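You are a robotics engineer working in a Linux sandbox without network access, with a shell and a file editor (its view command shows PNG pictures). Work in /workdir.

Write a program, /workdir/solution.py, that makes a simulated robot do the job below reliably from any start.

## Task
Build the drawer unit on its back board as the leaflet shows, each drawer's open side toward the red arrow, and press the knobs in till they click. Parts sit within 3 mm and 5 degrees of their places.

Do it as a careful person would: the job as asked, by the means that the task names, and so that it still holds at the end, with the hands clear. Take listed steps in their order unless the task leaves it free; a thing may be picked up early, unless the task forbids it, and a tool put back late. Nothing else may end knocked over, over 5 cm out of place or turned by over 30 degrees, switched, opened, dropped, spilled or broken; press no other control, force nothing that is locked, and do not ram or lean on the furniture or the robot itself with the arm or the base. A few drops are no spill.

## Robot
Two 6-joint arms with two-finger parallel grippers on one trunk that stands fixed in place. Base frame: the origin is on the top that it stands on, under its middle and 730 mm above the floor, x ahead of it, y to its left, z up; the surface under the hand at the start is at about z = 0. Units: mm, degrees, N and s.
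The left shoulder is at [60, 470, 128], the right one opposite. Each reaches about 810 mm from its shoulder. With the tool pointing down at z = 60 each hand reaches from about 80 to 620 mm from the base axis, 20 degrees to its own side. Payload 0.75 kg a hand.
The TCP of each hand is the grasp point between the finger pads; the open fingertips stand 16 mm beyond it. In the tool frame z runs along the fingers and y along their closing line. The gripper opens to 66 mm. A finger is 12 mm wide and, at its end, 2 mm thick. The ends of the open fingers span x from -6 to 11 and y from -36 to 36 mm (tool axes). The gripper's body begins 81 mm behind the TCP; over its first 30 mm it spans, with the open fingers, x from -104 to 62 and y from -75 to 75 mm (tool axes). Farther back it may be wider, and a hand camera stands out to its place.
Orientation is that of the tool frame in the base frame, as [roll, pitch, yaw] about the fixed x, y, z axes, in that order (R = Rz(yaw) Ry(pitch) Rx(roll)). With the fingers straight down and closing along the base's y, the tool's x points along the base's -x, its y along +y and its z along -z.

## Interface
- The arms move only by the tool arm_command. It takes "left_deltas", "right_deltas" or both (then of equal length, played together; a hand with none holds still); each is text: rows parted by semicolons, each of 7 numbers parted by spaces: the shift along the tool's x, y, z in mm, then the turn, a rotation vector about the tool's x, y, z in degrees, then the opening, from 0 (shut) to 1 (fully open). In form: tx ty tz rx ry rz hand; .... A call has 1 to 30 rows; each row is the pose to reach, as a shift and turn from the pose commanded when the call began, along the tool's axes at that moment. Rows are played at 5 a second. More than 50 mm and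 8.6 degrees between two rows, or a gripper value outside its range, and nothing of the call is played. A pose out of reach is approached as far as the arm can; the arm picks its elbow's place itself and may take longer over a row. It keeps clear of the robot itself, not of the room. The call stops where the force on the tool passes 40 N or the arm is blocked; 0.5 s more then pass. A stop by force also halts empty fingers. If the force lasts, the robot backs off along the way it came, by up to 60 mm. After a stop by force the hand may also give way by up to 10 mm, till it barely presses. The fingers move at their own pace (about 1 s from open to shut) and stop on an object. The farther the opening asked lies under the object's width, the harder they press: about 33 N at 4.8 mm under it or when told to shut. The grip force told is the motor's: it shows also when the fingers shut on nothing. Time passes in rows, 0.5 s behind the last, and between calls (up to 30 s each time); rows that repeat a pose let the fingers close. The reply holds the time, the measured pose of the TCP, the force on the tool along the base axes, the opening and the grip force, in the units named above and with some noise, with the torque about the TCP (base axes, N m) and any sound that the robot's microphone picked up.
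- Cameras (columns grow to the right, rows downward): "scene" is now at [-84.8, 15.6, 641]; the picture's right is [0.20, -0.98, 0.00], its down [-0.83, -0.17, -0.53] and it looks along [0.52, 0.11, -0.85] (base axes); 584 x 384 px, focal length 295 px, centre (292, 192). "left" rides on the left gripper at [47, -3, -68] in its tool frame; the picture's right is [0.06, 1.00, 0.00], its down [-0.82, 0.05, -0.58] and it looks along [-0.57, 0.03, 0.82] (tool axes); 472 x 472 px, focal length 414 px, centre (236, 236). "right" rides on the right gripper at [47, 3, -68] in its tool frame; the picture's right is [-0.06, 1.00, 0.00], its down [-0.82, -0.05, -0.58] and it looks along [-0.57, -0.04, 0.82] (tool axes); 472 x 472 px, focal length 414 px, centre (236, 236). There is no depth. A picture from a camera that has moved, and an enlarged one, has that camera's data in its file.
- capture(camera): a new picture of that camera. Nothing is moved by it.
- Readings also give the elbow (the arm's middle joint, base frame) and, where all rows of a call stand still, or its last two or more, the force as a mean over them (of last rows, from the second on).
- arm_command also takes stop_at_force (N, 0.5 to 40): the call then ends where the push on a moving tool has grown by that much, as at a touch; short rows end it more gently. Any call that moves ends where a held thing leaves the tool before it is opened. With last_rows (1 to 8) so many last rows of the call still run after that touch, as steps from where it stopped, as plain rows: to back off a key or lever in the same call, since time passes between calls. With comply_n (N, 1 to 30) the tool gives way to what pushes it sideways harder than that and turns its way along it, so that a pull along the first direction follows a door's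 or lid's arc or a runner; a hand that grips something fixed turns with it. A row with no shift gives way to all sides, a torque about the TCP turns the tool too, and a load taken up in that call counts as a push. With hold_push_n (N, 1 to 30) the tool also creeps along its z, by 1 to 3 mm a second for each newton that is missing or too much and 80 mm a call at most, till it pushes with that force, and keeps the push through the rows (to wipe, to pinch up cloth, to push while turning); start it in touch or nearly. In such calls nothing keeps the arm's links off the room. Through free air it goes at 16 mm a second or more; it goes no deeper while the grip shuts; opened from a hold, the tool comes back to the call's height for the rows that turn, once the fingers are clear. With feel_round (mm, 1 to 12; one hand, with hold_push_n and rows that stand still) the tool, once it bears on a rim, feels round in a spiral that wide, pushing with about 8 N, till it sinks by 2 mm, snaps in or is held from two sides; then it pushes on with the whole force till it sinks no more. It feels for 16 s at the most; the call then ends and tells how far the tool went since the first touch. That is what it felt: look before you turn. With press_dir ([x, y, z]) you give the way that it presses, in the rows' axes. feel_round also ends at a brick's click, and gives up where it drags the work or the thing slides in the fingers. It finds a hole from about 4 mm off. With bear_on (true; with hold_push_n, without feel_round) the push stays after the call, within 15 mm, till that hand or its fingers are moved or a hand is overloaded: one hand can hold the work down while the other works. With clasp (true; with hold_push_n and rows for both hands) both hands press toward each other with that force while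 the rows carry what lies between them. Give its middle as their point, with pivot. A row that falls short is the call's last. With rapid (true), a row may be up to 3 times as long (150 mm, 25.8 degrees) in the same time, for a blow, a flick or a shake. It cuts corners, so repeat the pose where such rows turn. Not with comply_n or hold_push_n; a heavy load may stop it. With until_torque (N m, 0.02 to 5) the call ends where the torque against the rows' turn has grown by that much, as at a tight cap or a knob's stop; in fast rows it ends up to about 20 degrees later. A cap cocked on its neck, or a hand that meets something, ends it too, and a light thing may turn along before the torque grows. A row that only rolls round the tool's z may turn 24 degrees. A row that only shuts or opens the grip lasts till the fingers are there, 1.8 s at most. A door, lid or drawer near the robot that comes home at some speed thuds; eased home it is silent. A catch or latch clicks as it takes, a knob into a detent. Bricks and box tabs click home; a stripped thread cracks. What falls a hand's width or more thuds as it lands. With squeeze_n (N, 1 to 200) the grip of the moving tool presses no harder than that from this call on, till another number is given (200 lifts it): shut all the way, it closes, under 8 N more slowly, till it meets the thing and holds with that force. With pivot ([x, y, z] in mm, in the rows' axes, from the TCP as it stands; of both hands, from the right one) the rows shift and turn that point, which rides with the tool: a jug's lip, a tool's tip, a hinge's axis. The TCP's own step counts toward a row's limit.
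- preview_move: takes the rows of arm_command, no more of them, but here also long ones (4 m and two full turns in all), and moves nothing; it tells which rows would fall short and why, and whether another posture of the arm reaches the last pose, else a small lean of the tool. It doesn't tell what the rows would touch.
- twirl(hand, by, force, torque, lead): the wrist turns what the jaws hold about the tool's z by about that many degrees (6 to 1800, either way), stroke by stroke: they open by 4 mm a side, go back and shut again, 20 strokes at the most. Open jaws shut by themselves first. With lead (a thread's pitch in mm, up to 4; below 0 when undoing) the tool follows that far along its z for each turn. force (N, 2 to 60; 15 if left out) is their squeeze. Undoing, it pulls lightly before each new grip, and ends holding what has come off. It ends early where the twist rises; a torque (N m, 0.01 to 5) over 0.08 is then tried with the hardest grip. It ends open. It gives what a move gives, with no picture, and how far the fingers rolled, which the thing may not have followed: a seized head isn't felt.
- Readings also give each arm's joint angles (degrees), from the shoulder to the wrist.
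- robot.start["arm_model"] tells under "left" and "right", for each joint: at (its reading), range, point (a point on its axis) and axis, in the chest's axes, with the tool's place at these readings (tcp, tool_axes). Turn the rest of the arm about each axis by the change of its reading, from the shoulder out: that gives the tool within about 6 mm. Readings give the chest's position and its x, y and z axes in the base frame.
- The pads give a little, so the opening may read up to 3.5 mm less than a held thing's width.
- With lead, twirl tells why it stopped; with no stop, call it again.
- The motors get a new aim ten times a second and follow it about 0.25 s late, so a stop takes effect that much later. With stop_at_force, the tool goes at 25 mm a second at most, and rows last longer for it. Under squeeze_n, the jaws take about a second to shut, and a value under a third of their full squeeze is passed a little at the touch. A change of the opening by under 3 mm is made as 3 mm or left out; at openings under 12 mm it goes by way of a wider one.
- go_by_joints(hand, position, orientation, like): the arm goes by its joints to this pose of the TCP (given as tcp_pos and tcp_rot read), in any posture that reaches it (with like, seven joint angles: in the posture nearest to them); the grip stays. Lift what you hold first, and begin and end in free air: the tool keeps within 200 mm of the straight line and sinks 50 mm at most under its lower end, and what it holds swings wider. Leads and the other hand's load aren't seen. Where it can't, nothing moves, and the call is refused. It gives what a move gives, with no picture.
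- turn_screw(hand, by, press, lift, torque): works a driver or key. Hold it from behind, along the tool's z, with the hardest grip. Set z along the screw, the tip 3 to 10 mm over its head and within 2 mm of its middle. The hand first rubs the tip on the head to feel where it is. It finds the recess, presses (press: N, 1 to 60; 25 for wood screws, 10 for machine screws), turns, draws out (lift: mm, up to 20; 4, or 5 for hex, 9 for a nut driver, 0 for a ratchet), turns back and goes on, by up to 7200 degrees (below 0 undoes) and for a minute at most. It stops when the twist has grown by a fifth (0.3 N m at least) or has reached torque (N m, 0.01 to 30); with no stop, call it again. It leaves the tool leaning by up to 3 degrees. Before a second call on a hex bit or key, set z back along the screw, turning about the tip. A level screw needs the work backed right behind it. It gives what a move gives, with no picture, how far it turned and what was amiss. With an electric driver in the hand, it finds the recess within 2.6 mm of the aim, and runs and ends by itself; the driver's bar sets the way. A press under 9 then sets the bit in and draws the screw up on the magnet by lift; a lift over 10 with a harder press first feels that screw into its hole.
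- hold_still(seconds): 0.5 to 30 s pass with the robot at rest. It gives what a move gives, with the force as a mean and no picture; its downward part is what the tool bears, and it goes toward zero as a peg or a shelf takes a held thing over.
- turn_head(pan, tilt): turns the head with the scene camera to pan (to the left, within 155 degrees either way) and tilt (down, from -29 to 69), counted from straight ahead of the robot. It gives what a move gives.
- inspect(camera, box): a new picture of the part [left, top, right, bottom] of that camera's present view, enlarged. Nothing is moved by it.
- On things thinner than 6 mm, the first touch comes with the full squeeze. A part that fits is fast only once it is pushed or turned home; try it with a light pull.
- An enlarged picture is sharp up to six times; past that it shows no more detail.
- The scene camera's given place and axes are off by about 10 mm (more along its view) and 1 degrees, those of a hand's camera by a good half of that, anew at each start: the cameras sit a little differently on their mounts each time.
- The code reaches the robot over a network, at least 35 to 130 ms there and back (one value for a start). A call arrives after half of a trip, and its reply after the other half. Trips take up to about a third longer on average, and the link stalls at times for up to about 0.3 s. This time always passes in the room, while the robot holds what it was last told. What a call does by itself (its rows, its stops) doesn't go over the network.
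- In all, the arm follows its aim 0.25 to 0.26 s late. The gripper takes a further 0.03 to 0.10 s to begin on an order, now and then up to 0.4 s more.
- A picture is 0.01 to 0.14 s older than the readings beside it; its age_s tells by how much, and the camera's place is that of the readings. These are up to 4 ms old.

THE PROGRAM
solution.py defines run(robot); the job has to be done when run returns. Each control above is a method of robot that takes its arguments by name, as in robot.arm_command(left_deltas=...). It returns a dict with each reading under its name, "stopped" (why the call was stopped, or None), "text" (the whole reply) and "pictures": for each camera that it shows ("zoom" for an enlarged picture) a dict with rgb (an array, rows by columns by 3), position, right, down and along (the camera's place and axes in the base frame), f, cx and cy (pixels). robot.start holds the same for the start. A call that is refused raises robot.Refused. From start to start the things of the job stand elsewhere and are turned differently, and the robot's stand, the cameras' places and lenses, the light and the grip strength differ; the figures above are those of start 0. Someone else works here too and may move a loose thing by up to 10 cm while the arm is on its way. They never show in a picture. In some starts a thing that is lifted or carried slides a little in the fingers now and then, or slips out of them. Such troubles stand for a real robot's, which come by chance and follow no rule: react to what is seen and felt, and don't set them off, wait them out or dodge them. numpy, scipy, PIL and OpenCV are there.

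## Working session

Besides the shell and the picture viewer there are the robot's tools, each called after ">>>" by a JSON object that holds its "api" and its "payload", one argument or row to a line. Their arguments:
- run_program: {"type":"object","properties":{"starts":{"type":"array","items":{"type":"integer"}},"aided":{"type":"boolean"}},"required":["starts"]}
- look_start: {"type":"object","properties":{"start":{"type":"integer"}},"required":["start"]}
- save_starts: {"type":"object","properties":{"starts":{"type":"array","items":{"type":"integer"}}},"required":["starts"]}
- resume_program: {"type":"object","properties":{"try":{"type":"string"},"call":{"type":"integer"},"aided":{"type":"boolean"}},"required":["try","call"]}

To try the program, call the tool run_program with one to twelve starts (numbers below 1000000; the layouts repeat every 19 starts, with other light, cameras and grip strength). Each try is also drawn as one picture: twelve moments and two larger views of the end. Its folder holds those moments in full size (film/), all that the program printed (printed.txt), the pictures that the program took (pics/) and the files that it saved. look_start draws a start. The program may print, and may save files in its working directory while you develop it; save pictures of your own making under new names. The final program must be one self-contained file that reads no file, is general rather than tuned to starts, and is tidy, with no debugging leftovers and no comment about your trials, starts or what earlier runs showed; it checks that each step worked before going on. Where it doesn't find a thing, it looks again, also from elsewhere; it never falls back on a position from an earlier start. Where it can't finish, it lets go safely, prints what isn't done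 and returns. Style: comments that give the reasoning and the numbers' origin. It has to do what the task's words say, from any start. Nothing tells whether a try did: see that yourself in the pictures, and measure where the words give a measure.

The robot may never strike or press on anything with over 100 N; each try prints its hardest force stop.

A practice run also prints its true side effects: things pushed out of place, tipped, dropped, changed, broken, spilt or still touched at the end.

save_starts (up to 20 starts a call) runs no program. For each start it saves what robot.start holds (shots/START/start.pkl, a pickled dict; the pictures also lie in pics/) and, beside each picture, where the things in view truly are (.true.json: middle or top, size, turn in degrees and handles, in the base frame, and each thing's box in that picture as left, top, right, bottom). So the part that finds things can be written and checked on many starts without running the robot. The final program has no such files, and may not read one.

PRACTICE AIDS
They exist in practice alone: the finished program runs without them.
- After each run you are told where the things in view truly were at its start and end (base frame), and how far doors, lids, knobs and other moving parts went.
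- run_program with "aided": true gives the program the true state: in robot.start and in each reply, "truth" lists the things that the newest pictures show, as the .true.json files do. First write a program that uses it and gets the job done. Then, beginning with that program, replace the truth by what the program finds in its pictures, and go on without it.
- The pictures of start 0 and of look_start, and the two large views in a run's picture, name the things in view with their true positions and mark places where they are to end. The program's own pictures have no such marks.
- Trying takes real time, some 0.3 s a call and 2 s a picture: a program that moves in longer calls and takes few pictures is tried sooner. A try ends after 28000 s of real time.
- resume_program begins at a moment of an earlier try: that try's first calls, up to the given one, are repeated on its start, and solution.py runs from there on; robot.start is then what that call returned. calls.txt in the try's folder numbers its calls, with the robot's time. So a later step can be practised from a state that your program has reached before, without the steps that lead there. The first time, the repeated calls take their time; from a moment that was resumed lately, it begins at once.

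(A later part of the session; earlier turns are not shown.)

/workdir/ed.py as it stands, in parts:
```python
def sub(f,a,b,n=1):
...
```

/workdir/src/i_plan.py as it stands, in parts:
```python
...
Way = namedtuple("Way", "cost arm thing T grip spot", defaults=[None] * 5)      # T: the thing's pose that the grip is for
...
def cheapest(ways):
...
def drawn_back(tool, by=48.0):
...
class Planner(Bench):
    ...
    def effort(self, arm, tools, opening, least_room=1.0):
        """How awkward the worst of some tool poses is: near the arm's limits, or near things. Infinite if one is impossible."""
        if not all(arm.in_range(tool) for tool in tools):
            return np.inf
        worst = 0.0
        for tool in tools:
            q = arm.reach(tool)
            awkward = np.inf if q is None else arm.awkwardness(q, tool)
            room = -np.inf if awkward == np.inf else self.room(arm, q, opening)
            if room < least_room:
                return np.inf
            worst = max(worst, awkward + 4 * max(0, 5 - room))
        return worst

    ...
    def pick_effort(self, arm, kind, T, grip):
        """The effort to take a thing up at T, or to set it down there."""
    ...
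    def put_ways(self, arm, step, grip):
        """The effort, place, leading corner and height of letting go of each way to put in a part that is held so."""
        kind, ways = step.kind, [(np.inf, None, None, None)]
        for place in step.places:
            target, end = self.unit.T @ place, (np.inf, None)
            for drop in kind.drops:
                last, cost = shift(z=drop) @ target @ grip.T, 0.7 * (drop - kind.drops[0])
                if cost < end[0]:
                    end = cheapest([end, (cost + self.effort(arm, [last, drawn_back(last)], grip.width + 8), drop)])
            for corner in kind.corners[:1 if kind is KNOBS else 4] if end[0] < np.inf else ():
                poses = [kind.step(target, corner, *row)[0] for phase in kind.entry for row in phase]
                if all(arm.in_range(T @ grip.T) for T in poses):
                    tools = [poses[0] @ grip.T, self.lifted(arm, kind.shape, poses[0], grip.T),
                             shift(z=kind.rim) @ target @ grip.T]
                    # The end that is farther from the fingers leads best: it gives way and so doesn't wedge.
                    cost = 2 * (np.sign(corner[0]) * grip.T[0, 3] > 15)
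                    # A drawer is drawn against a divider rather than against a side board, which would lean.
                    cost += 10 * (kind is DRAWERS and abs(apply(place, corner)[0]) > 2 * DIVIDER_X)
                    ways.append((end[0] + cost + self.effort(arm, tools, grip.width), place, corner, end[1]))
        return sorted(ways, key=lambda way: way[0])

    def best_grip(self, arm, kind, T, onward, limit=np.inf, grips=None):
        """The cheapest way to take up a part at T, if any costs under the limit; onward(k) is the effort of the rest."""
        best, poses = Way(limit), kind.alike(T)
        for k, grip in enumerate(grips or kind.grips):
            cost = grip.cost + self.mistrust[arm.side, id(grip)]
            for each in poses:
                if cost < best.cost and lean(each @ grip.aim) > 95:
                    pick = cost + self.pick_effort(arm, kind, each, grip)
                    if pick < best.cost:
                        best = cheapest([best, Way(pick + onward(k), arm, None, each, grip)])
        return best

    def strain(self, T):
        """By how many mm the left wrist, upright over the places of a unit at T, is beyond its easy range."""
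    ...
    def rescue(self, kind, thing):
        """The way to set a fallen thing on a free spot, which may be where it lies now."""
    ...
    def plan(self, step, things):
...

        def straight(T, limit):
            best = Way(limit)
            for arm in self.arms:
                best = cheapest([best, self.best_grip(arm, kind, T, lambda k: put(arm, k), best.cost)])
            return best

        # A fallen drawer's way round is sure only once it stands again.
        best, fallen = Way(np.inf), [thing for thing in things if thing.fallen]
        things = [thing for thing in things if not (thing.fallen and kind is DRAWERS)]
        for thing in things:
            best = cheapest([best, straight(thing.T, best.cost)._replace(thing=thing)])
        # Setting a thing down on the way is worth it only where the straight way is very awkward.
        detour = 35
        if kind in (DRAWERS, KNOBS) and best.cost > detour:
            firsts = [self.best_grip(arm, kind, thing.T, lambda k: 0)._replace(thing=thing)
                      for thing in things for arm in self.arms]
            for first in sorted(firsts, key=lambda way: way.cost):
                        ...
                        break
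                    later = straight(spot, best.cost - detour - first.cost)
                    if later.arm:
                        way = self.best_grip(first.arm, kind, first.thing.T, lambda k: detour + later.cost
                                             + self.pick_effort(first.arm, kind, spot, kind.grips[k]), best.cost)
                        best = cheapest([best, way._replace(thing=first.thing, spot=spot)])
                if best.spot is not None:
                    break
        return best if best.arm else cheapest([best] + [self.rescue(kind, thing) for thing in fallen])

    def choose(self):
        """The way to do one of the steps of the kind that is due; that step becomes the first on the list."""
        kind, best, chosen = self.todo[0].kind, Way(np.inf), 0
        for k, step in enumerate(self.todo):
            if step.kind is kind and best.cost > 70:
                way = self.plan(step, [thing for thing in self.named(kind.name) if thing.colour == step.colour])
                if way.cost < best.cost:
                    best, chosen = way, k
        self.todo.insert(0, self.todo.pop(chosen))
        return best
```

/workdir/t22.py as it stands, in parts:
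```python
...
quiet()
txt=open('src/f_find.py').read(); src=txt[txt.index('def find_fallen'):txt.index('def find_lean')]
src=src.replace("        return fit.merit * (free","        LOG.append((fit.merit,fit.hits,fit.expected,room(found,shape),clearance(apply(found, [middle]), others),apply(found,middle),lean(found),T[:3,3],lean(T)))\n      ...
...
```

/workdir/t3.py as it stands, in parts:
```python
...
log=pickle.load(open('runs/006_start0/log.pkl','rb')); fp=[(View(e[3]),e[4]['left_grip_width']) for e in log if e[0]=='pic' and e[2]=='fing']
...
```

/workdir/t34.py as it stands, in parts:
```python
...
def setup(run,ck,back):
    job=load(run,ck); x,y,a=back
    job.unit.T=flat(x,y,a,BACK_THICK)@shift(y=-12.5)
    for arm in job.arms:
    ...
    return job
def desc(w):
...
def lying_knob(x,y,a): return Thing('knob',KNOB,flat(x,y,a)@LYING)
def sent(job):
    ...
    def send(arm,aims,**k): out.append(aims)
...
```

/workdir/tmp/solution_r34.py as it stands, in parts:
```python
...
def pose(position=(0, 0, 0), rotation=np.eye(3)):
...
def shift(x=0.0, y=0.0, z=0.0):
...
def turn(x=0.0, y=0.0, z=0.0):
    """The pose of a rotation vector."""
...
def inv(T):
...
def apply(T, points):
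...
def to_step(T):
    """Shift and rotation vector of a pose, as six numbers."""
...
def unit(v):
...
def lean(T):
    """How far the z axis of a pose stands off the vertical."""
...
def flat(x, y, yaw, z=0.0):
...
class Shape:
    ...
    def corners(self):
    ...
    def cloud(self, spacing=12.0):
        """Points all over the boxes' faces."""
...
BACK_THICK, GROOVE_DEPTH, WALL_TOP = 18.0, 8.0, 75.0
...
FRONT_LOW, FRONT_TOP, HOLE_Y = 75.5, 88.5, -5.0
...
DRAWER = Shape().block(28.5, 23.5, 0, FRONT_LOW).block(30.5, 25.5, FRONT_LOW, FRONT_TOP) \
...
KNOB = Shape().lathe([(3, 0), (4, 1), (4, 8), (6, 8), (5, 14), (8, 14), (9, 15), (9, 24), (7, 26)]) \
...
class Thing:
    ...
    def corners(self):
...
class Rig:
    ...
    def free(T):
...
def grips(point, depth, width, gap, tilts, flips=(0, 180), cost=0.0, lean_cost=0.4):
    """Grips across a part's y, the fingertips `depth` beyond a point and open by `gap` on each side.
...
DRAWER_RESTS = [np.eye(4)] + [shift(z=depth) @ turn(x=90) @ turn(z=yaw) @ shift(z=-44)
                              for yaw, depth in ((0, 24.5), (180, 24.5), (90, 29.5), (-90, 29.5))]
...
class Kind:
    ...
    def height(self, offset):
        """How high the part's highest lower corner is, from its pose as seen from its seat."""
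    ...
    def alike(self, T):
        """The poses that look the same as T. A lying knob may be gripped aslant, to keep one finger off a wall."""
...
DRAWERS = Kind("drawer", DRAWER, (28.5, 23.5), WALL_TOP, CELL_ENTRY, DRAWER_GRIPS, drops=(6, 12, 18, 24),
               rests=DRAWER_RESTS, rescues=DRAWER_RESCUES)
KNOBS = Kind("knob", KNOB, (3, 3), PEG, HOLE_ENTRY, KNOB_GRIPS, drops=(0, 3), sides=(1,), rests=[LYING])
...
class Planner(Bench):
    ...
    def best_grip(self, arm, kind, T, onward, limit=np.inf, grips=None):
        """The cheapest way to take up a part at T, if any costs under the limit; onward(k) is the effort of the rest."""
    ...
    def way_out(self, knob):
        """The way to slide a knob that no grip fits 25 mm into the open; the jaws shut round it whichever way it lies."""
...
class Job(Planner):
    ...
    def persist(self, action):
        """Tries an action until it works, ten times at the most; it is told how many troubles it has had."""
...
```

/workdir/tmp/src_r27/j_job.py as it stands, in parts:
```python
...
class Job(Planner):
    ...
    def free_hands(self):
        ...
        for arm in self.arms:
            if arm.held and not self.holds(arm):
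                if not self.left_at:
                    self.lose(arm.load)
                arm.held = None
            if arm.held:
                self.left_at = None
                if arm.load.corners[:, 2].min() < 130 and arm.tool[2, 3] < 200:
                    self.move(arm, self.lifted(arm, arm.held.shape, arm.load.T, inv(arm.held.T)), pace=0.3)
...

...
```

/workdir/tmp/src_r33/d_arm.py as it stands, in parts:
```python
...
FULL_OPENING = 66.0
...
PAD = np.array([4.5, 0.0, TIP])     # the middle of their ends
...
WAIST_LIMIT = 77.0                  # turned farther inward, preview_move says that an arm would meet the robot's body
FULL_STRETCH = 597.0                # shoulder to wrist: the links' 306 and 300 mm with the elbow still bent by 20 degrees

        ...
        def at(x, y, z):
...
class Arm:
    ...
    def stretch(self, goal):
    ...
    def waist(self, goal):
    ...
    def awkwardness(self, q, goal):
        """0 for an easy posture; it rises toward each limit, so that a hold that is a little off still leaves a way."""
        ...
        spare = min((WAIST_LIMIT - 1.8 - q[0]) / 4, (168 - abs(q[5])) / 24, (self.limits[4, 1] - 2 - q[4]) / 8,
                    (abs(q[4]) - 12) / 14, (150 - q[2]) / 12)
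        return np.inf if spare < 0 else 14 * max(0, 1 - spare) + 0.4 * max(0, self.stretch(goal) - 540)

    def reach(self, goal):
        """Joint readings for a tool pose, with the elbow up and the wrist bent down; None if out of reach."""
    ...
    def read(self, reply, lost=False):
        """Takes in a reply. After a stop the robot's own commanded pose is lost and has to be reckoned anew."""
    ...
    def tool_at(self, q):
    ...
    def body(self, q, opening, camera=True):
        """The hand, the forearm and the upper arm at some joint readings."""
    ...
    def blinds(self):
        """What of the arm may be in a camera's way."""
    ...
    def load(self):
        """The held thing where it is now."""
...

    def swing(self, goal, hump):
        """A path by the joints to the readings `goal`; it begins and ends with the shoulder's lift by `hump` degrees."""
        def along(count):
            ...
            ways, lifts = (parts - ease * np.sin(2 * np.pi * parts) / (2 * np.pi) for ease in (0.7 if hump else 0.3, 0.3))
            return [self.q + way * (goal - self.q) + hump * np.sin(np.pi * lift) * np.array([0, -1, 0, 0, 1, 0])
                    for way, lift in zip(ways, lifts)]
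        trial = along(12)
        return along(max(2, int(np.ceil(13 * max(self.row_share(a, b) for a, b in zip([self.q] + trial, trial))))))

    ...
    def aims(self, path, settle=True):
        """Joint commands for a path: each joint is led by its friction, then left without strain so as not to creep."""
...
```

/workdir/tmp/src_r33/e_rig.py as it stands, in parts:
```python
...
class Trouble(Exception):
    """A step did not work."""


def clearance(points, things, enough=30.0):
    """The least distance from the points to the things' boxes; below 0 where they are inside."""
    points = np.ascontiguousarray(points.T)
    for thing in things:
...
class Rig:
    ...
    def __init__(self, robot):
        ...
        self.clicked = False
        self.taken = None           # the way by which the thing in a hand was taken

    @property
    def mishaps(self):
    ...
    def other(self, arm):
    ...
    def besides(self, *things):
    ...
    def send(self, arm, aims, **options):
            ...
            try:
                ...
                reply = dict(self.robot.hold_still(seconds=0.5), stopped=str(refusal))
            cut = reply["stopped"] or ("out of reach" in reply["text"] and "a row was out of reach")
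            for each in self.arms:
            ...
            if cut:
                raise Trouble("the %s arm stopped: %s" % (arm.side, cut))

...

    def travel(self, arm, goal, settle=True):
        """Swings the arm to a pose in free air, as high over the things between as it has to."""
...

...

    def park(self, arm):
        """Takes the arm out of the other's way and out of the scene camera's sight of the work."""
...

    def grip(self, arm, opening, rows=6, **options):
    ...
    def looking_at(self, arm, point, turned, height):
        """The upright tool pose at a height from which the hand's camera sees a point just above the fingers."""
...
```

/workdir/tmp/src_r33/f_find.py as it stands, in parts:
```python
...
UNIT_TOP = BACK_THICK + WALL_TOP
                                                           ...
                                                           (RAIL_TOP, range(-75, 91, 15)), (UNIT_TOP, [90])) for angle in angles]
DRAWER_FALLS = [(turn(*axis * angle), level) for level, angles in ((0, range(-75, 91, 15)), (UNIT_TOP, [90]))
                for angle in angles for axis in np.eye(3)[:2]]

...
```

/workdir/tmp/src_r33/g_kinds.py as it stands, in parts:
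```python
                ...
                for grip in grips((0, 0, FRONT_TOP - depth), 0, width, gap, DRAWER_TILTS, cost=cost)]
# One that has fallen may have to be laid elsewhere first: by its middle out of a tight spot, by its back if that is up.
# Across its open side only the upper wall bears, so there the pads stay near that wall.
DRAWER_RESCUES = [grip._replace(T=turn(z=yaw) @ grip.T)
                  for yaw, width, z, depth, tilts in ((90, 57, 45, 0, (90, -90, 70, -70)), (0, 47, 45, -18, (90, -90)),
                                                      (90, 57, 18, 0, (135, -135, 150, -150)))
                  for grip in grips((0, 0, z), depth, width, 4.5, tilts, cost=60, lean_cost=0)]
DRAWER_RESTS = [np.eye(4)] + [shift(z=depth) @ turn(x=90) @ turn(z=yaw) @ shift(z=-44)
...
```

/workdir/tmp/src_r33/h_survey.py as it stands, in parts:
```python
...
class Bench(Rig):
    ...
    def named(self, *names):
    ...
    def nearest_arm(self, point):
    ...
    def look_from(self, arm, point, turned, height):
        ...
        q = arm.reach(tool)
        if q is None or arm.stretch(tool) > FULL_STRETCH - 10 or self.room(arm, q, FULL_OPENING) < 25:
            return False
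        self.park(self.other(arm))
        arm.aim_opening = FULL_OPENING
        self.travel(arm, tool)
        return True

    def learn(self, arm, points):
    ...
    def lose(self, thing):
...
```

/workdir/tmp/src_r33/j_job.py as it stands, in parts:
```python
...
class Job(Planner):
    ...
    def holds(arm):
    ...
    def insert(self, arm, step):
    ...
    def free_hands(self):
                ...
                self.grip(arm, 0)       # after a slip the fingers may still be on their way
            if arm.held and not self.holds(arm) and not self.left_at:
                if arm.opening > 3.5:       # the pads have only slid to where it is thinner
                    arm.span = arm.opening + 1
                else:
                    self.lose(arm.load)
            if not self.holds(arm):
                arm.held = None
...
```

View /workdir/tmp/c.png

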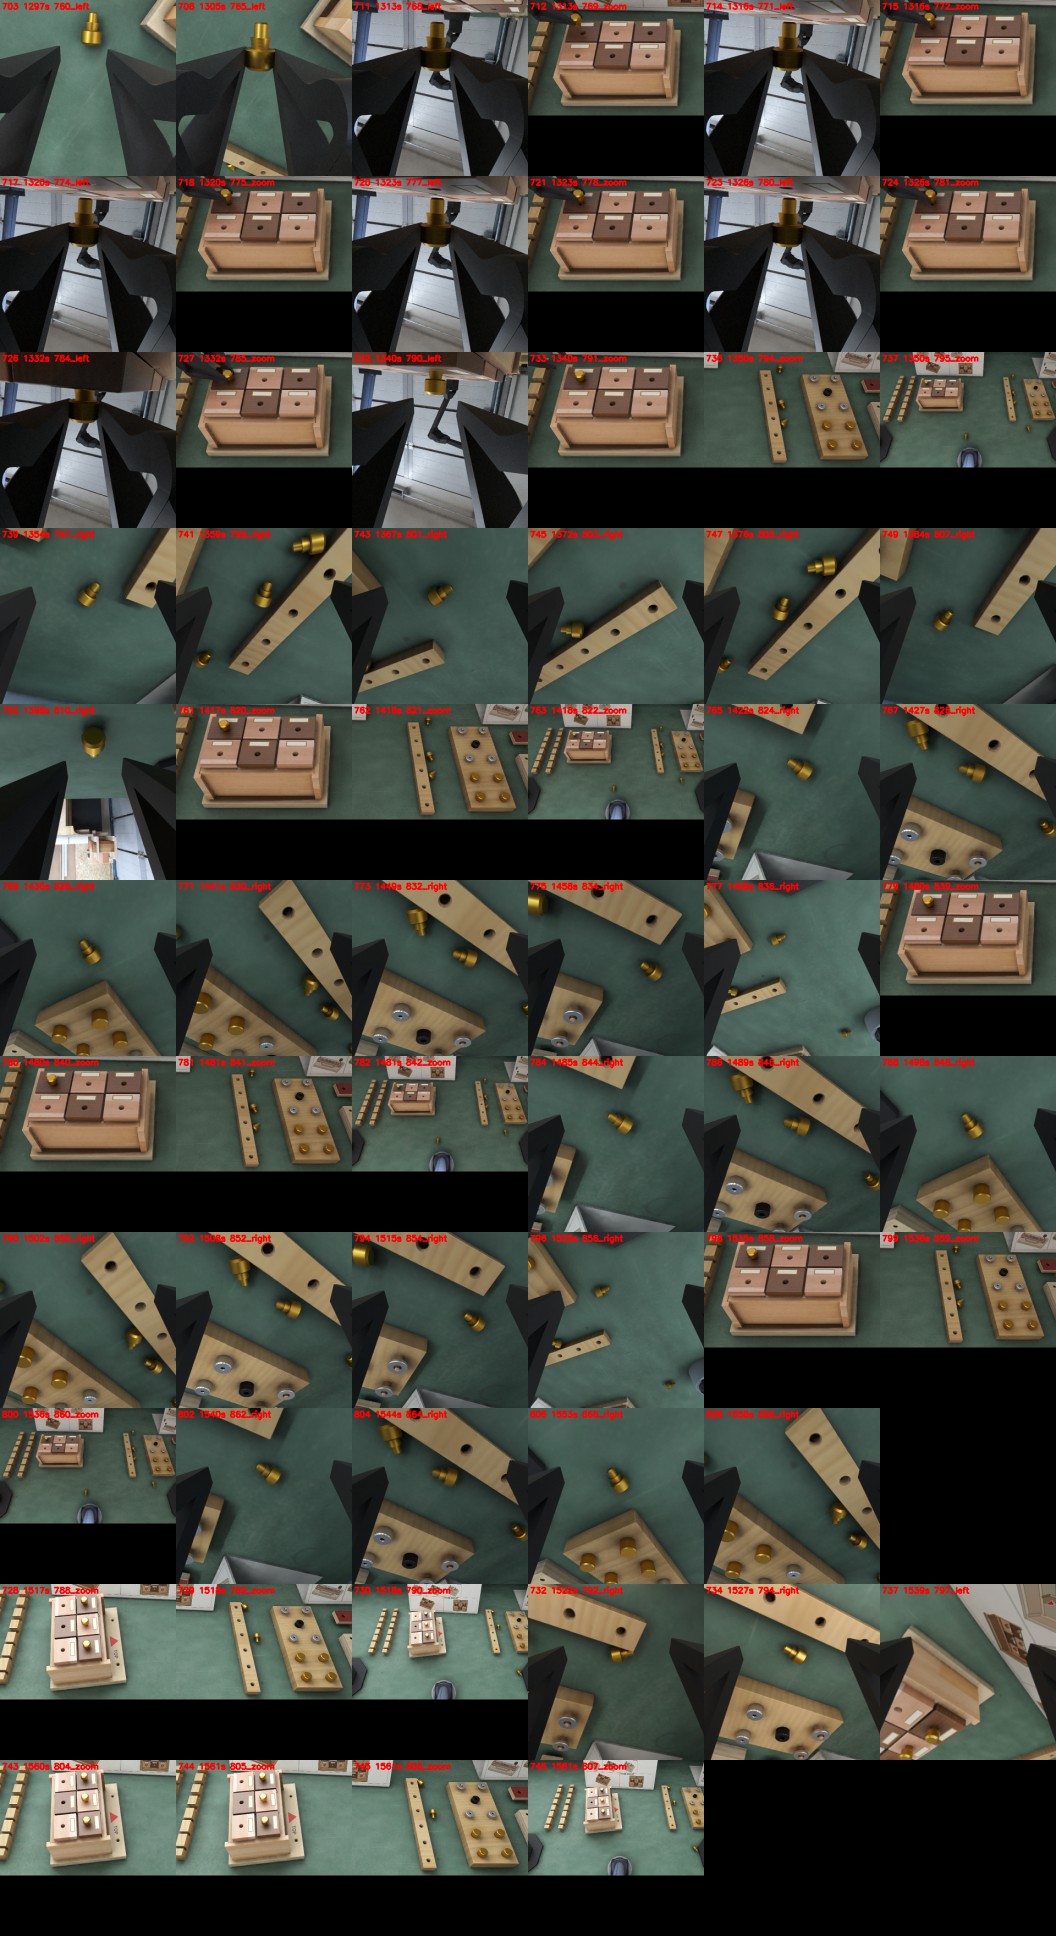

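```bash
cd /workdir && export OMP_NUM_THREADS=1 OPENBLAS_NUM_THREADS=1; cat > p34.py <<'E'
from ed import sub
sub('src/e_rig.py','''    """A step did not work."""
''','''    """A step did not work."""


class NoWay(Trouble):
    """An arm could not get to a pose, though it touched nothing."""
''')
sub('src/e_rig.py','''        self.taken = None           # the way by which the thing in a hand was taken
''','''        self.taken = None           # the way by which the thing in a hand was taken
        self.missed = []            # the arms and the tool poses that they could not get to
''')
sub('src/e_rig.py','''                raise Trouble("the %s arm stopped: %s" % (arm.side, cut))''','''                raise (Trouble if reply["stopped"] else NoWay)("the %s arm stopped: %s" % (arm.side, cut))''')
a=open('src/e_rig.py').read(); i=a.index('    def travel(self'); j=a.index('    def park(self')
open('src/e_rig.py','w').write(a[:i]+'''    def route(self, arm, start, end):
        """A swing between two joint readings, as high over the things between as it has to be; None if none is free."""
        def room(q):
            return self.room(arm, q, max(arm.opening, arm.aim_opening * (not arm.held)), arm.held, other_hand)

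        other_hand = self.other(arm).blinds[:1]
        ends = room(start) - 2, room(end) - 2
        for margin, hump in product((25, 10), (0, 3, 6, 10, 15, 22, 30)):
            path = arm.swing(start, end, hump)
            path = [start] + [each for a, b in zip([start] + path, path) for each in ((a + b) / 2, b)]
            # The margin asked for grows by 3 mm a half row from what there is at either end.
            if all(room(each) > min(margin, ends[0] + 3 * k - 6, ends[1] + 3 * (len(path) - k) - 9)
                   for k, each in enumerate(path)):
                return path[2::2]
        return None

    def detour(self, arm, goal, end):
        """A way in two swings, over a pose from which the hand comes down or in on the goal; None if none is free."""
        for up, ahead in ((100, 0), (100, 80), (0, 80), (180, 80)):
            between = arm.reach(shift(x=ahead, z=up) @ goal)
            last = between is not None and self.room(arm, between, FULL_OPENING, arm.held) > 15 and self.route(arm, between, end)
            first = last and self.route(arm, arm.q, between)
            if first:
                return first + last
        return None

    def travel(self, arm, goal, settle=True):
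        """Swings the arm to a pose in free air. One that it can't get to is noted, so that the next plan is another."""
        arm.trim = arm.base
        end = arm.reach(goal)
        path = end is not None and (self.route(arm, arm.q, end) or self.detour(arm, goal, end))
        try:
            if not path:
                raise NoWay("the %s arm has no free way" % arm.side)
            self.send(arm, arm.aims(path, settle))
        except NoWay:
            self.missed.append((arm, goal))
            raise

    def misses(self, arm, tool):
        """How often the arm has failed to get to within 30 mm and 25 degrees of a pose."""
        return sum(each is arm and (np.linalg.norm(to_step(inv(goal) @ tool).reshape(2, 3), axis=1) < (30, 25)).all()
                   for each, goal in self.missed)

'''+a[j:])
sub('src/d_arm.py','''    def swing(self, goal, hump):
        """A path by the joints to the readings `goal`; it begins and ends with the shoulder's lift by `hump` degrees."""''','''    def swing(self, start, end, hump):
        """A path by the joints between two readings; it begins and ends with the shoulder's lift by `hump` degrees."""''')
sub('src/d_arm.py','return [self.q + way * (goal - self.q) + hump','return [start + way * (end - start) + hump')
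sub('src/d_arm.py','for a, b in zip([self.q] + trial, trial)','for a, b in zip([start] + trial, trial)')
sub('src/h_survey.py','''        if q is None or arm.stretch(tool) > FULL_STRETCH - 10 or self.room(arm, q, FULL_OPENING) < 25:
            return False
        self.park(self.other(arm))
        arm.aim_opening = FULL_OPENING
        self.travel(arm, tool)
        return True
''','''        if q is None or arm.stretch(tool) > FULL_STRETCH - 10 or self.room(arm, q, FULL_OPENING) < 25 or self.misses(arm, tool):
            return False
        self.park(self.other(arm))
        arm.aim_opening = FULL_OPENING
        with suppress(NoWay):
            self.travel(arm, tool)
            return True
        return False
''')
sub('src/i_plan.py','worst = max(worst, awkward + 4 * max(0, 5 - room))','worst = max(worst, awkward + 4 * max(0, 5 - room) + 100 * self.misses(arm, tool))')
sub('src/j_job.py','''            if arm.held and not self.holds(arm) and not self.left_at:
                if arm.opening > 3.5:       # the pads have only slid to where it is thinner
                    arm.span = arm.opening + 1
                else:
                    self.lose(arm.load)
''','''            if arm.held and not self.holds(arm):
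                # The pads may only have slid on it. A knob that may have clicked is let go rather than pulled at.
                if arm.opening > 3.5 and not (self.left_at and arm.held.shape is KNOB):
                    arm.span = arm.opening + 1
                elif not self.left_at:
                    self.lose(arm.load)
''')
sub('src/i_plan.py','''        best, fallen = Way(np.inf), [thing for thing in things if thing.fallen]
        things = [''','''        best, things = Way(np.inf), [''')
sub('src/i_plan.py','''        return best if best.arm else cheapest([best] + [self.rescue(kind, thing) for thing in fallen])

    def choose''','''        return best

    def choose''')
sub('src/i_plan.py','''        for k, step in enumerate(self.todo):
            if step.kind is kind and best.cost > 70:''','''        fallen = [thing for thing in self.named(kind.name) if thing.fallen]
        # What has fallen onto the unit is in the way of the others, so it is taken off first.
        on_top = [thing for thing in fallen if thing.corners[:, 2].mean() > WALL_TOP]
        way = cheapest([best] + [self.rescue(kind, thing) for thing in on_top])
        if way.arm:
            return way
        for k, step in enumerate(self.todo):
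            if step.kind is kind and best.cost > 70:''')
sub('src/i_plan.py','''        self.todo.insert(0, self.todo.pop(chosen))
        return best''','''        self.todo.insert(0, self.todo.pop(chosen))
        return best if best.arm else cheapest([best] + [self.rescue(kind, thing) for thing in fallen if thing not in on_top])''')
sub('src/i_plan.py','''            target, end = self.unit.T @ place, (np.inf, None)
''','''            target, end = self.unit.T @ place, (np.inf, None)
            fallen = [thing for thing in self.named("drawer") if thing.fallen]
            if fallen and clearance(apply(shift(z=kind.rim) @ target, kind.shape.cloud()), fallen) < 5:
                continue
''')
E
python3 p34.py
sed -i "s/    job=load(run,ck); x,y,a=back/    job=load(run,ck); x,y,a=back; job.missed=[]; job.things[0].T=np.eye(4)\n    for arm in job.arms: arm.base=np.eye(4)/" t34.py
cat > t1.py <<'E'
from t34 import *
job=setup('runs/033_start112','s13',(340,158,-90)); print(job.left.offsets,job.right.offsets)
job.things=job.besides(*job.named('knob')); out=sent(job)
for arm in job.arms: arm.offsets[0]=0
for x,y,a in ((107,20,0),(107,20,180),(93,-354,25),(93,-354,-155)):
  k=lying_knob(x,y,a); job.things.append(k); print('==',x,y,a)
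  for arm in job.arms:
   for g in KNOBS.grips:
    for T in KNOBS.alike(k.T):
      if lean(T@g.aim)>95 and job.pick_effort(arm,KNOBS,T,g)<np.inf and T[2,0]>.99:
        goal=drawn_back(T@g.aim); arm.aim_opening=g.opening; arm.opening=66; q=arm.reach(goal); t=time.time()
        ok='ok' if job.route(arm,arm.q,q) else 'detour' if job.detour(arm,goal,q) else 'NO'
        h=arm.body(arm.reach(T@g.aim),30)[0]; p=apply(h.T,h.shape.cloud())-arm.shoulder; lo=p[p[:,2]<40]
        print(arm.side,ok,g.cost,round(job.pick_effort(arm,KNOBS,T,g)),goal[:3,2].round(2),q.round(),[round(job.room(arm,q,o),1) for o in (g.opening,66)],round(np.hypot(lo[:,0],lo[:,1]).min()),round(time.time()-t,1))
  if a in(0,25):
    job.things.remove(k); arm=job.nearest_arm(k.T[:3,3])
    for h in (90,170):
      for tn in (0,90,-90):
        tool=job.looking_at(arm,np.array([x,y,15.]),tn,h); q=arm.reach(tool)
        if q is not None: print('look',arm.side,h,tn,tool[:3,3].round(),q.round(),round(job.room(arm,q,66)),bool(job.route(arm,arm.q,q)))
  else: job.things.remove(k)
E
cat > t2.py <<'E'
from t34 import *
job=setup('runs/033_start101','s11',(240,150,-24)); print(job.left.offsets,job.right.offsets)
job.things=job.besides(*job.named('drawer'))
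for arm in job.arms: arm.offsets[0]=0
def lying(x,y,a,rest,z=0): return Thing('drawer',DRAWER,flat(x,y,a,z)@DRAWER_RESTS[rest],'pale',True)
d=lying(245,-3,-93,2); job.things.append(d)
more=[grip._replace(T=turn(z=90)@grip.T) for w,z,gap in((57,45,4.5),(61,82,2.5),(57,60,4.5)) for depth in (0,-10) for grip in grips((0,0,z),depth,w,gap,(90,-90,70,-70,110,-110),cost=60,lean_cost=0)]
for g in DRAWERS.rescues+more:
  tool=d.T@g.aim
  if lean(tool)>95:
    r=[]
    for arm in job.arms:
      q=arm.reach(tool)
      r.append('%s waist %.0f %s'%(arm.side,arm.waist(tool),'-' if q is None else 'awk %.0f room %.1f eff %.0f'%(arm.awkwardness(q,tool),job.room(arm,q,g.opening),job.pick_effort(arm,DRAWERS,d.T,g))))
    if 'awk' in ''.join(r): print(g.cost,g.width,apply(tool,PAD).round(),tool[:3,2].round(1),tool[0,0].round(),r)
E
(timeout 25 python3 -u t1.py > tmp/o1.txt 2>&1 &  timeout 25 python3 -u t2.py > tmp/o2.txt 2>&1; wait); cat tmp/o1.txt tmp/o2.txt
```

```text
[-1.45 -0.38  0.23  2.94  2.41  1.84] [ 2.17  0.3   0.2  -4.35  0.27 -0.06]
== 107 20 0
Traceback (most recent call last):
  File "/workdir/t1.py", line 12, in <module>
    ok='ok' if job.route(arm,arm.q,q) else 'detour' if job.detour(arm,goal,q) else 'NO'
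               ^^^^^^^^^
AttributeError: 'Job' object has no attribute 'route'
[-0.55 -0.38  0.16  2.06 -0.29  1.55] [ 0.02  0.03  0.12  0.21 -0.05  1.81]
60 57 [244.  -3.  24.] [-0.  0. -1.] 1.0 ['left waist 69 awk 0 room -4.0 eff inf', 'right waist 69 awk 0 room -4.0 eff inf']
60 57 [244.  -3.  24.] [ 0.  0. -1.] -1.0 ['left waist 68 awk 0 room -4.0 eff inf', 'right waist 68 awk 0 room -4.0 eff inf']
60 57 [271.  -4.  24.] [-0.7  0.  -0.7] 1.0 ['left waist 53 -', 'right waist 52 awk 18 room -4.1 eff inf']
60 57 [271.  -4.  24.] [-0.7  0.  -0.7] -1.0 ['left waist 53 -', 'right waist 51 awk 19 room -4.1 eff inf']
60 57 [244.  -3.  24.] [-0.  0. -1.] 1.0 ['left waist 69 awk 0 room -4.0 eff inf', 'right waist 69 awk 0 room -4.0 eff inf']
60 57 [244.  -3.  24.] [ 0.  0. -1.] -1.0 ['left waist 68 awk 0 room -4.0 eff inf', 'right waist 68 awk 0 room -4.0 eff inf']
60 57 [244.  -3.  24.] [-0.3  0.  -0.9] 1.0 ['left waist 62 awk 4 room -6.3 eff inf', 'right waist 61 awk 0 room -6.3 eff inf']
60 57 [244.  -3.  24.] [-0.3  0.  -0.9] -1.0 ['left waist 61 awk 5 room -6.0 eff inf', 'right waist 60 awk 0 room -6.0 eff inf']
60 57 [244.  -3.  34.] [-0.  0. -1.] 1.0 ['left waist 69 awk 0 room 3.9 eff 11', 'right waist 69 awk 0 room 3.9 eff 9']
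60 57 [244.  -3.  34.] [ 0.  0. -1.] -1.0 ['left waist 68 awk 0 room 0.4 eff inf', 'right waist 68 awk 0 room 0.4 eff inf']
60 57 [247.  -3.  34.] [-0.3  0.  -0.9] 1.0 ['left waist 62 awk 5 room -6.3 eff inf', 'right waist 61 awk 0 room -6.3 eff inf']
60 57 [247.  -3.  34.] [-0.3  0.  -0.9] -1.0 ['left waist 61 awk 7 room -6.0 eff inf', 'right waist 60 awk 2 room -6.0 eff inf']
60 61 [207.  -1.  24.] [-0.  0. -1.] 1.0 ['left waist 73 awk 7 room 2.5 eff 17', 'right waist 73 awk 7 room 2.5 eff 17']
60 61 [207.  -1.  24.] [ 0.  0. -1.] -1.0 ['left waist 72 awk 3 room 2.5 eff 13', 'right waist 72 awk 3 room 2.5 eff 13']
60 61 [207.  -1.  24.] [-0.3  0.  -0.9] 1.0 ['left waist 65 awk 0 room -4.2 eff inf', 'right waist 65 awk 0 room -4.2 eff inf']
60 61 [207.  -1.  24.] [-0.3  0.  -0.9] -1.0 ['left waist 65 awk 0 room -4.0 eff inf', 'right waist 64 awk 0 room -4.0 eff inf']
60 61 [207.  -1.  34.] [-0.  0. -1.] 1.0 ['left waist 73 awk 7 room 2.5 eff 17', 'right waist 73 awk 7 room 2.5 eff 17']
60 61 [207.  -1.  34.] [ 0.  0. -1.] -1.0 ['left waist 72 awk 3 room 2.5 eff 13', 'right waist 72 awk 3 room 2.5 eff 13']
60 61 [210.  -1.  34.] [-0.3  0.  -0.9] 1.0 ['left waist 65 awk 0 room -4.2 eff inf', 'right waist 65 awk 0 room -4.2 eff inf']
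60 61 [210.  -1.  34.] [-0.3  0.  -0.9] -1.0 ['left waist 64 awk 0 room -3.8 eff inf', 'right waist 64 awk 0 room -3.8 eff inf']
60 57 [229.  -2.  24.] [-0.  0. -1.] 1.0 ['left waist 71 awk 0 room -1.7 eff inf', 'right waist 71 awk 0 room -1.7 eff inf']
60 57 [229.  -2.  24.] [ 0.  0. -1.] -1.0 ['left waist 70 awk 0 room -4.0 eff inf', 'right waist 70 awk 0 room -4.0 eff inf']
60 57 [229.  -2.  24.] [-0.3  0.  -0.9] 1.0 ['left waist 63 awk 1 room -6.3 eff inf', 'right waist 63 awk 0 room -6.3 eff inf']
60 57 [229.  -2.  24.] [-0.3  0.  -0.9] -1.0 ['left waist 63 awk 2 room -6.0 eff inf', 'right waist 62 awk 0 room -6.0 eff inf']
60 57 [229.  -2.  34.] [-0.  0. -1.] 1.0 ['left waist 71 awk 0 room 4.5 eff 9', 'right waist 71 awk 0 room 4.5 eff 7']
60 57 [229.  -2.  34.] [ 0.  0. -1.] -1.0 ['left waist 70 awk 0 room 4.5 eff 10', 'right waist 70 awk 0 room 4.5 eff 8']
60 57 [232.  -2.  34.] [-0.3  0.  -0.9] 1.0 ['left waist 63 awk 2 room -6.3 eff inf', 'right waist 62 awk 0 room -6.3 eff inf']
60 57 [232.  -2.  34.] [-0.3  0.  -0.9] -1.0 ['left waist 62 awk 3 room -6.0 eff inf', 'right waist 62 awk 0 room -6.0 eff inf']
Traceback (most recent call last):
  File "/workdir/p34.py", line 2, in <module>
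    sub('src/e_rig.py','''    """A step did not work."""
    ~~~^^^^^^^^^^^^^^^^^^^^^^^^^^^^^^^^^^^^^^^^^^^^^^^^^
    ''','''    """A step did not work."""
    ^^^^^^^^^^^^^^^^^^^^^^^^^^^^^^^^^^^^^
    ...<3 lines>...
        """An arm could not get to a pose, though it touched nothing."""
        ^^^^^^^^^^^^^^^^^^^^^^^^^^^^^^^^^^^^^^^^^^^^^^^^^^^^^^^^^^^^^^^^
    ''')
    ^^^^
  File "/workdir/ed.py", line 2, in sub
    s=open('/workdir/src/'+f).read(); assert s.count(a)>=1,(f,a); open('/workdir/src/'+f,'w').write(s.replace(a,b) if n==0 else s.replace(a,b,n))
      ~~~~^^^^^^^^^^^^^^^^^^^
FileNotFoundError: [Errno 2] No such file or directory: '/workdir/src/src/e_rig.py'
```

```bash
cd /workdir && export OMP_NUM_THREADS=1 OPENBLAS_NUM_THREADS=1; sed -i "s/sub('src\//sub('/" p34.py && cat >> p34.py <<'E'
sub('g_kinds.py','''# One that has fallen may have to be laid elsewhere first: by its middle out of a tight spot, by its back if that is up.
# Across its open side only the upper wall bears, so there the pads stay near that wall.
''','''# One that has fallen may have to be laid elsewhere first: by its middle or its front out of a tight spot, by its back if
# that is up. Across its open side only the upper wall bears, so there the pads stay near that wall. The shallow grips
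# keep the hand's body higher than the unit.
''')
sub('g_kinds.py','''                  for yaw, width, z, depth, tilts in ((90, 57, 45, 0, (90, -90, 70, -70)), (0, 47, 45, -18, (90, -90)),
                                                      (90, 57, 18, 0, (135, -135, 150, -150)))
                  for grip in grips((0, 0, z), depth, width, 4.5, tilts, cost=60, lean_cost=0)]''','''                  for yaw, width, z, depth, tilts, cost
                  in ((90, 57, 45, 0, (90, -90, 70, -70), 60), (0, 47, 45, -18, (90, -90), 60),
                      (90, 57, 18, 0, (135, -135, 150, -150), 60), (90, 57, 45, -11, (90, -90), 66),
                      (90, 57, 60, -11, (90, -90), 70), (90, 57, 25, -11, (90, -90), 74),
                      (90, 61, 82, -8, (90, -90), 78), (0, 51, 82, -12, (90, -90), 70))
                  for grip in grips((0, 0, z), depth, width, 4.5, tilts, cost=cost, lean_cost=0)]''')
E
python3 p34.py && cat > t2.py <<'E'
from t34 import *
def lying(x,y,a,rest,z=0): return Thing('drawer',DRAWER,flat(x,y,a,z)@DRAWER_RESTS[rest],'pale',True)
for run,ck,back,d in (('runs/033_start101','s11',(240,150,-24),lying(245,-3,-93,2)),('runs/031_start64','s7',(315,128,-92),lying(302,130,-93,1,93))):
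  job=setup(run,ck,back)
  job.things=job.besides(*job.named('drawer'))
  if ck=='s7': job.things+=[Thing('drawer',DRAWER,flat(x,y,a),c) for x,y,a,c in((335,-156,59,'pale'),(176,-92,-109,'dark'),(375,-53,-105,'pale'),(469,-147,-92,'dark'))]
  job.things.append(d); print(d.T[:3,1].round(1),d.T[:3,2].round(1),d.corners.mean(0).round())
  t=time.time(); w=job.choose(); print(desc(w),round(time.time()-t,1))
  if w.arm and lean(w.spot)>45:
    d.T=w.spot; t=time.time(); w=job.rescue(DRAWERS,d); print('  then',desc(w),round(time.time()-t,1))
E
(timeout 40 python3 -u t1.py > tmp/o1.txt 2>&1 &  timeout 40 python3 -u t2.py > tmp/o2.txt 2>&1; wait); cat tmp/o1.txt tmp/o2.txt
```

```text
[-1.45 -0.38  0.23  2.94  2.41  1.84] [ 2.17  0.3   0.2  -4.35  0.27 -0.06]
== 107 20 0
left detour 25.0 0 [-0.71  0.   -0.71] [  64.   39.   78.   36.   86. -128.] [np.float64(6.5), np.float64(6.5)] 379 0.6
left ok 31.0 4 [-0.5   0.   -0.87] [  70.   31.   82.   25.   77. -121.] [np.float64(29.1), np.float64(29.1)] 376 0.1
right ok 25.0 6 [-0.71  0.   -0.71] [  66.   45.   64.   44.   92. -121.] [np.float64(6.5), np.float64(6.5)] 418 0.1
right ok 31.0 14 [-0.5   0.   -0.87] [  71.   38.   69.   33.   83. -115.] [np.float64(29.1), np.float64(29.1)] 415 0.0
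look left 170 -90 [180.  31. 170.] [  75.   20.   74.   -3.   83. -101.] 30 True
== 107 20 180
left detour 0.0 0 [-0.71  0.   -0.71] [  63.   40.   76.   36.   87. -128.] [np.float64(6.5), np.float64(6.5)] 382 0.5
left detour 2.0 0 [-0.77  0.   -0.64] [  61.   42.   74.   39.   91. -130.] [np.float64(6.5), np.float64(6.5)] 383 0.6
left detour 2.0 0 [-0.64  0.   -0.77] [  64.   37.   78.   32.   84. -127.] [np.float64(6.5), np.float64(6.5)] 380 0.6
right ok 0.0 8 [-0.71  0.   -0.71] [  64.   46.   62.   44.   93. -121.] [np.float64(6.5), np.float64(6.5)] 421 0.2
right ok 2.0 8 [-0.77  0.   -0.64] [  63.   49.   60.   48.   96. -122.] [np.float64(6.5), np.float64(6.5)] 422 0.2
right ok 2.0 8 [-0.64  0.   -0.77] [  66.   43.   64.   40.   90. -120.] [np.float64(6.5), np.float64(6.5)] 419 0.1
== 93 -354 25
look right 90 0 [  83. -383.   90.] [ 75. -53. 155.   4.  77.   1.] 30 True
look right 90 90 [ 122. -364.   90.] [  60.  -43.  152.    4.   71. -104.] 30 True
look right 170 90 [ 163. -378.  170.] [  42.  -44.  136.    4.   86. -122.] 30 True
== 93 -354 -155
[-0.  0. -1.] [-1.   0.1  0. ] [229.  -2.  24.]
235 right thing [289.  -5.  24.] tool [240.  -3.  51.] z [-0.  0. -1.] w 57 spot (array([193.,   3.,  24.]), 90) 3.0
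  then 142 right thing [193.   3.  24.] tool [237. -72.  36.] z [-0.43  0.75 -0.5 ] w 61 spot (array([180.,   0.,   0.]), 0) 1.4
[ 0. -0.  1.] [-1.   0.1  0. ] [286. 131. 118.]
222 left thing [346. 128. 118.] tool [291. 131. 131.] z [ 0.34 -0.02 -0.94] w 57 spot (array([ 88., 102.,  24.]), 90) 13.5
  then 158 left thing [ 88. 102.  24.] tool [132. 178.  36.] z [-0.25 -0.43 -0.87] w 61 spot (array([110.,   0.,   0.]), 0) 0.4
```

```bash
cd /workdir && export OMP_NUM_THREADS=1 OPENBLAS_NUM_THREADS=1; cat > p35.py <<'E'
from ed import sub
sub('d_arm.py','''FULL_STRETCH = 597.0 ''','''ELBOW_LIMIT = 150.0                 # bent farther, the elbow folds the hand onto the arm's own shoulder
FULL_STRETCH = 597.0 ''')
sub('d_arm.py','(150 - q[2]) / 12)','(ELBOW_LIMIT - q[2]) / 12)')
sub('h_survey.py','''        if q is None or arm.stretch(tool) > FULL_STRETCH - 10 or self.room(arm, q, FULL_OPENING) < 25 or self.misses(arm, tool):
''','''        if q is None or q[2] > ELBOW_LIMIT or arm.stretch(tool) > FULL_STRETCH - 10 or self.misses(arm, tool) \\
                or self.room(arm, q, FULL_OPENING) < 25:
''')
sub('e_rig.py','''            if cut:
                raise (Trouble if reply["stopped"] else NoWay)("the %s arm stopped: %s" % (arm.side, cut))''','''            if reply["stopped"]:
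                raise Trouble("the %s arm stopped: %s" % (arm.side, cut))
            if cut:
                self.missed.append((arm, arm.tool_at(aims[-1])))
                raise NoWay("the %s arm fell short of a pose" % arm.side)''')
sub('e_rig.py','''            cut = reply["stopped"] or ("out of reach" in reply["text"] and "a row was out of reach")''','''            cut = reply["stopped"] or "out of reach" in reply["text"]''')
sub('e_rig.py','''        try:
            if not path:
                raise NoWay("the %s arm has no free way" % arm.side)
            self.send(arm, arm.aims(path, settle))
        except NoWay:
            self.missed.append((arm, goal))
            raise
''','''        if not path:
            self.missed.append((arm, goal))
            raise NoWay("the %s arm has no free way" % arm.side)
        self.send(arm, arm.aims(path, settle))
''')
sub('e_rig.py','''"""Swings the arm to a pose in free air. One that it can't get to is noted, so that the next plan is another."""''','''"""Swings the arm to a pose in free air."""''')
sub('e_rig.py','''# the arms and the tool poses that they could not get to''','''# the arms and the poses that they could not get to; later plans shun these''')
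E
python3 p35.py; cat > t1.py <<'E'
from t34 import *
job=setup('runs/031_start61','s15',(292,97,-173)); job.things=job.besides(*job.named('knob')); out=sent(job)
for arm in job.arms: arm.offsets[0]=0
for a in (25,-155,-65):
  k=lying_knob(93,-354,a); job.things.append(k)
  for n in range(4):
    t=time.time(); w=cheapest([job.best_grip(job.right,KNOBS,k.T,lambda k:0)._replace(thing=k)])
    if w.arm: print(a,'grip',desc(w)); break
    w=job.way_out(k); print(a,'out',desc(w),round(time.time()-t,1))
    if not w.arm: break
    q=w.arm.reach(w.T@w.grip.T); h=w.arm.body(q,30)[0]; p=apply(h.T,h.shape.cloud())-w.arm.shoulder; lo=p[p[:,2]<40]; print('   ',q.round(),round(np.hypot(lo[:,0],lo[:,1]).min()))
    k.T=w.spot
  job.things.remove(k)
E
cat > t2.py <<'E'
from t34 import *
import sys
for run,ck in (('runs/033_start109','s6'),):
    job=load(run,ck); job.missed=[]; job.robot.n=0; t=time.time(); job.persist(job.next_step); print(run,len(job.done),job.robot.log[job.robot.k-1][0],glob.glob(run+'/ck_*_s%d.pkl'%(len(job.done)-1)),round(time.time()-t))
E
sed "s/('runs\/033_start109','s6')/('runs\/033_start95','s12')/" t2.py > t3.py
( (timeout 30 python3 -u t1.py; timeout 45 python3 -u t3.py) > tmp/o1.txt 2>&1 &  timeout 70 python3 -u t2.py > tmp/o2.txt 2>&1; wait); cat tmp/o1.txt tmp/o2.txt
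```

```text
25 grip 45 right thing [ 105. -349.    9.] tool [  97. -352.   17.] z [-0.45 -0.21 -0.87] w 18 spot None
-155 grip 15 right thing [  81. -359.    9.] tool [ 103. -349.   21.] z [-0.58 -0.27 -0.77] w 18 spot None
-65 grip 37 right thing [  98. -366.    9.] tool [  94. -347.   20.] z [-0.19 -0.37 -0.91] w 18 spot None
runs/033_start95 14 511 ['runs/033_start95/ck_511_s13.pkl'] 36
Trouble, with 7 of 19 parts in: the right arm stopped: stopped in row 4 (right hand): the held thing left the tool; the commanded pose is now the measured one.
```

```bash
cd /workdir && export OMP_NUM_THREADS=1 OPENBLAS_NUM_THREADS=1; cat > p36.py <<'E'
from ed import sub
sub('f_find.py','''DRAWER_FALLS = [(turn(*axis * angle), level) for level, angles in ((0, range(-75, 91, 15)), (UNIT_TOP, [90]))
                for angle in angles for axis in np.eye(3)[:2]]''','''# A drawer: on the table, across the walls, on the others' fronts, or with an edge sunk into a cell by half its height.
DRAWER_FALLS = [(turn(*axis * angle), level) for axis in np.eye(3)[:2]
                for level, angles in ((0, range(-75, 91, 15)), (UNIT_TOP, [90]), (BACK_THICK + FRONT_TOP, [90]),
                                      (UNIT_TOP - 22, (-55, -35, 35, 55))) for angle in angles] + [(np.eye(4), UNIT_TOP + 7)]''')
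E
python3 p36.py; cat > t1.py <<'E'
from t34 import *
import sys
rng=np.random.default_rng(int(sys.argv[1])); res=Counter(); t0=time.time()
run={'0':'runs/033_start101','1':'runs/031_start64'}[sys.argv[1]]
job=load(run,'s10'); job.missed=[]; job.things=job.besides(*job.named('drawer'))
for arm in job.arms: arm.trim=arm.base
while time.time()-t0<22:
    top=rng.random()<0.3; rest=rng.integers(1,5)
    p=apply(job.unit.T,[rng.uniform(-80,80),rng.uniform(-40,40),0]) if top else [rng.uniform(120,470),rng.uniform(-220,260),0]
    d=Thing('drawer',DRAWER,flat(p[0],p[1],rng.uniform(0,360),0)@DRAWER_RESTS[rest],'pale',True)
    if top:
        for z in (94,108):
            T=shift(z=z)@d.T
            if clearance(apply(T,DRAWER.cloud()),job.things)>-1: break
        d.T=T
    c=clearance(apply(d.T,DRAWER.cloud()),job.things)
    if c<-1: continue
    cls='top' if top else 'near' if c<12 else 'free'
    if cls=='free' and rng.random()<0.7: continue
    job.things.append(d)
    ok=any(job.best_grip(arm,DRAWERS,d.T,lambda k:0,grips=DRAWERS.rescues).arm for arm in job.arms)
    job.things.remove(d); res[cls,ok]+=1
    if not ok: print(cls,rest,np.round(p[:2]),round(c),'to unit',round(clearance(apply(d.T,DRAWER.cloud()),[job.unit]+job.walls)),d.T[:2,2].round(1))
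print(job.unit.T[:2,3],sorted(res.items()))
E
(timeout 35 python3 -u t1.py 0 > tmp/o1.txt 2>&1 &  timeout 35 python3 -u t1.py 1 > tmp/o2.txt 2>&1; wait); tail -n 22 tmp/o1.txt tmp/o2.txt
```

```text
==> tmp/o1.txt <==
free 2 [149. -25.] 12 to unit 12 [-0.5 -0.9]
free 4 [123. -11.] 16 to unit 16 [-0.6 -0.8]
near 3 [467. -33.] 5 to unit 30 [0. 1.]
near 3 [173. -28.] 9 to unit 9 [0.5 0.9]
near 2 [362. -13.] 8 to unit 8 [ 1. -0.]
near 2 [432. -11.] 6 to unit 6 [ 1. -0.]
near 3 [137. -11.] 8 to unit 8 [-1.  -0.3]
near 3 [444.  38.] 2 to unit 2 [ 1.  -0.3]
near 1 [161.  -0.] 4 to unit 4 [ 1.  -0.1]
near 3 [445.  38.] 2 to unit 2 [ 0.8 -0.6]
free 3 [434. -27.] 18 to unit 20 [-0.8  0.7]
near 3 [140.   1.] -1 to unit -1 [0.9 0.4]
near 3 [424.  92.] -1 to unit -1 [-0.1 -1. ]
near 4 [455.  32.] 3 to unit 22 [ 0.4 -0.9]
near 4 [440.  24.] 3 to unit 3 [-0.4  0.9]
near 3 [131.  46.] 4 to unit 4 [-0.3  1. ]
near 3 [443.  -1.] 6 to unit 11 [-0.9  0.5]
free 3 [150. -18.] 22 to unit 22 [-1.  -0.1]
near 1 [159.  -1.] 1 to unit 1 [1. 0.]
near 3 [138. 116.] 0 to unit 0 [-0.1  1. ]
near 1 [121.  26.] 9 to unit 9 [0.1 1. ]
[281.3  107.92] [(('free', False), 9), (('free', True), 88), (('near', False), 24), (('near', True), 107), (('top', True), 341)]

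==> tmp/o2.txt <==
near 4 [410. -24.] -1 to unit -1 [-0.3  1. ]
free 3 [129. 103.] 30 to unit 30 [-0.5 -0.9]
near 3 [166.  23.] 2 to unit 2 [-1.  -0.2]
free 3 [154. -39.] 28 to unit 28 [0.3 1. ]
near 4 [179. 140.] -1 to unit -1 [ 0.5 -0.9]
near 3 [425. -36.] -1 to unit -1 [-0.  1.]
free 4 [123.   7.] 30 to unit 30 [-0.5  0.8]
near 3 [408. -26.] 7 to unit 7 [0.7 0.7]
free 4 [154. -16.] 20 to unit 20 [-1.  -0.1]
free 1 [127.   1.] 30 to unit 30 [-0.9  0.4]
free 3 [177.  -3.] 15 to unit 15 [-0.6  0.8]
near 3 [264. -25.] -1 to unit -1 [-0.9  0.3]
near 3 [457.  39.] 0 to unit 7 [1.  0.3]
free 3 [156.  65.] 15 to unit 15 [-0.6 -0.8]
near 1 [469. -41.] 0 to unit 30 [1.  0.3]
near 3 [455.  53.] 0 to unit 5 [ 0.9 -0.3]
free 4 [122. -68.] 30 to unit 30 [-0.2  1. ]
near 3 [188. 128.] -1 to unit -1 [0.3 1. ]
near 1 [444.  19.] -1 to unit -1 [-0.7 -0.7]
near 3 [395. -22.] 4 to unit 4 [1. 0.]
[298.42 123.56] [(('free', False), 8), (('free', True), 57), (('near', False), 12), (('near', True), 102), (('top', True), 309)]
```

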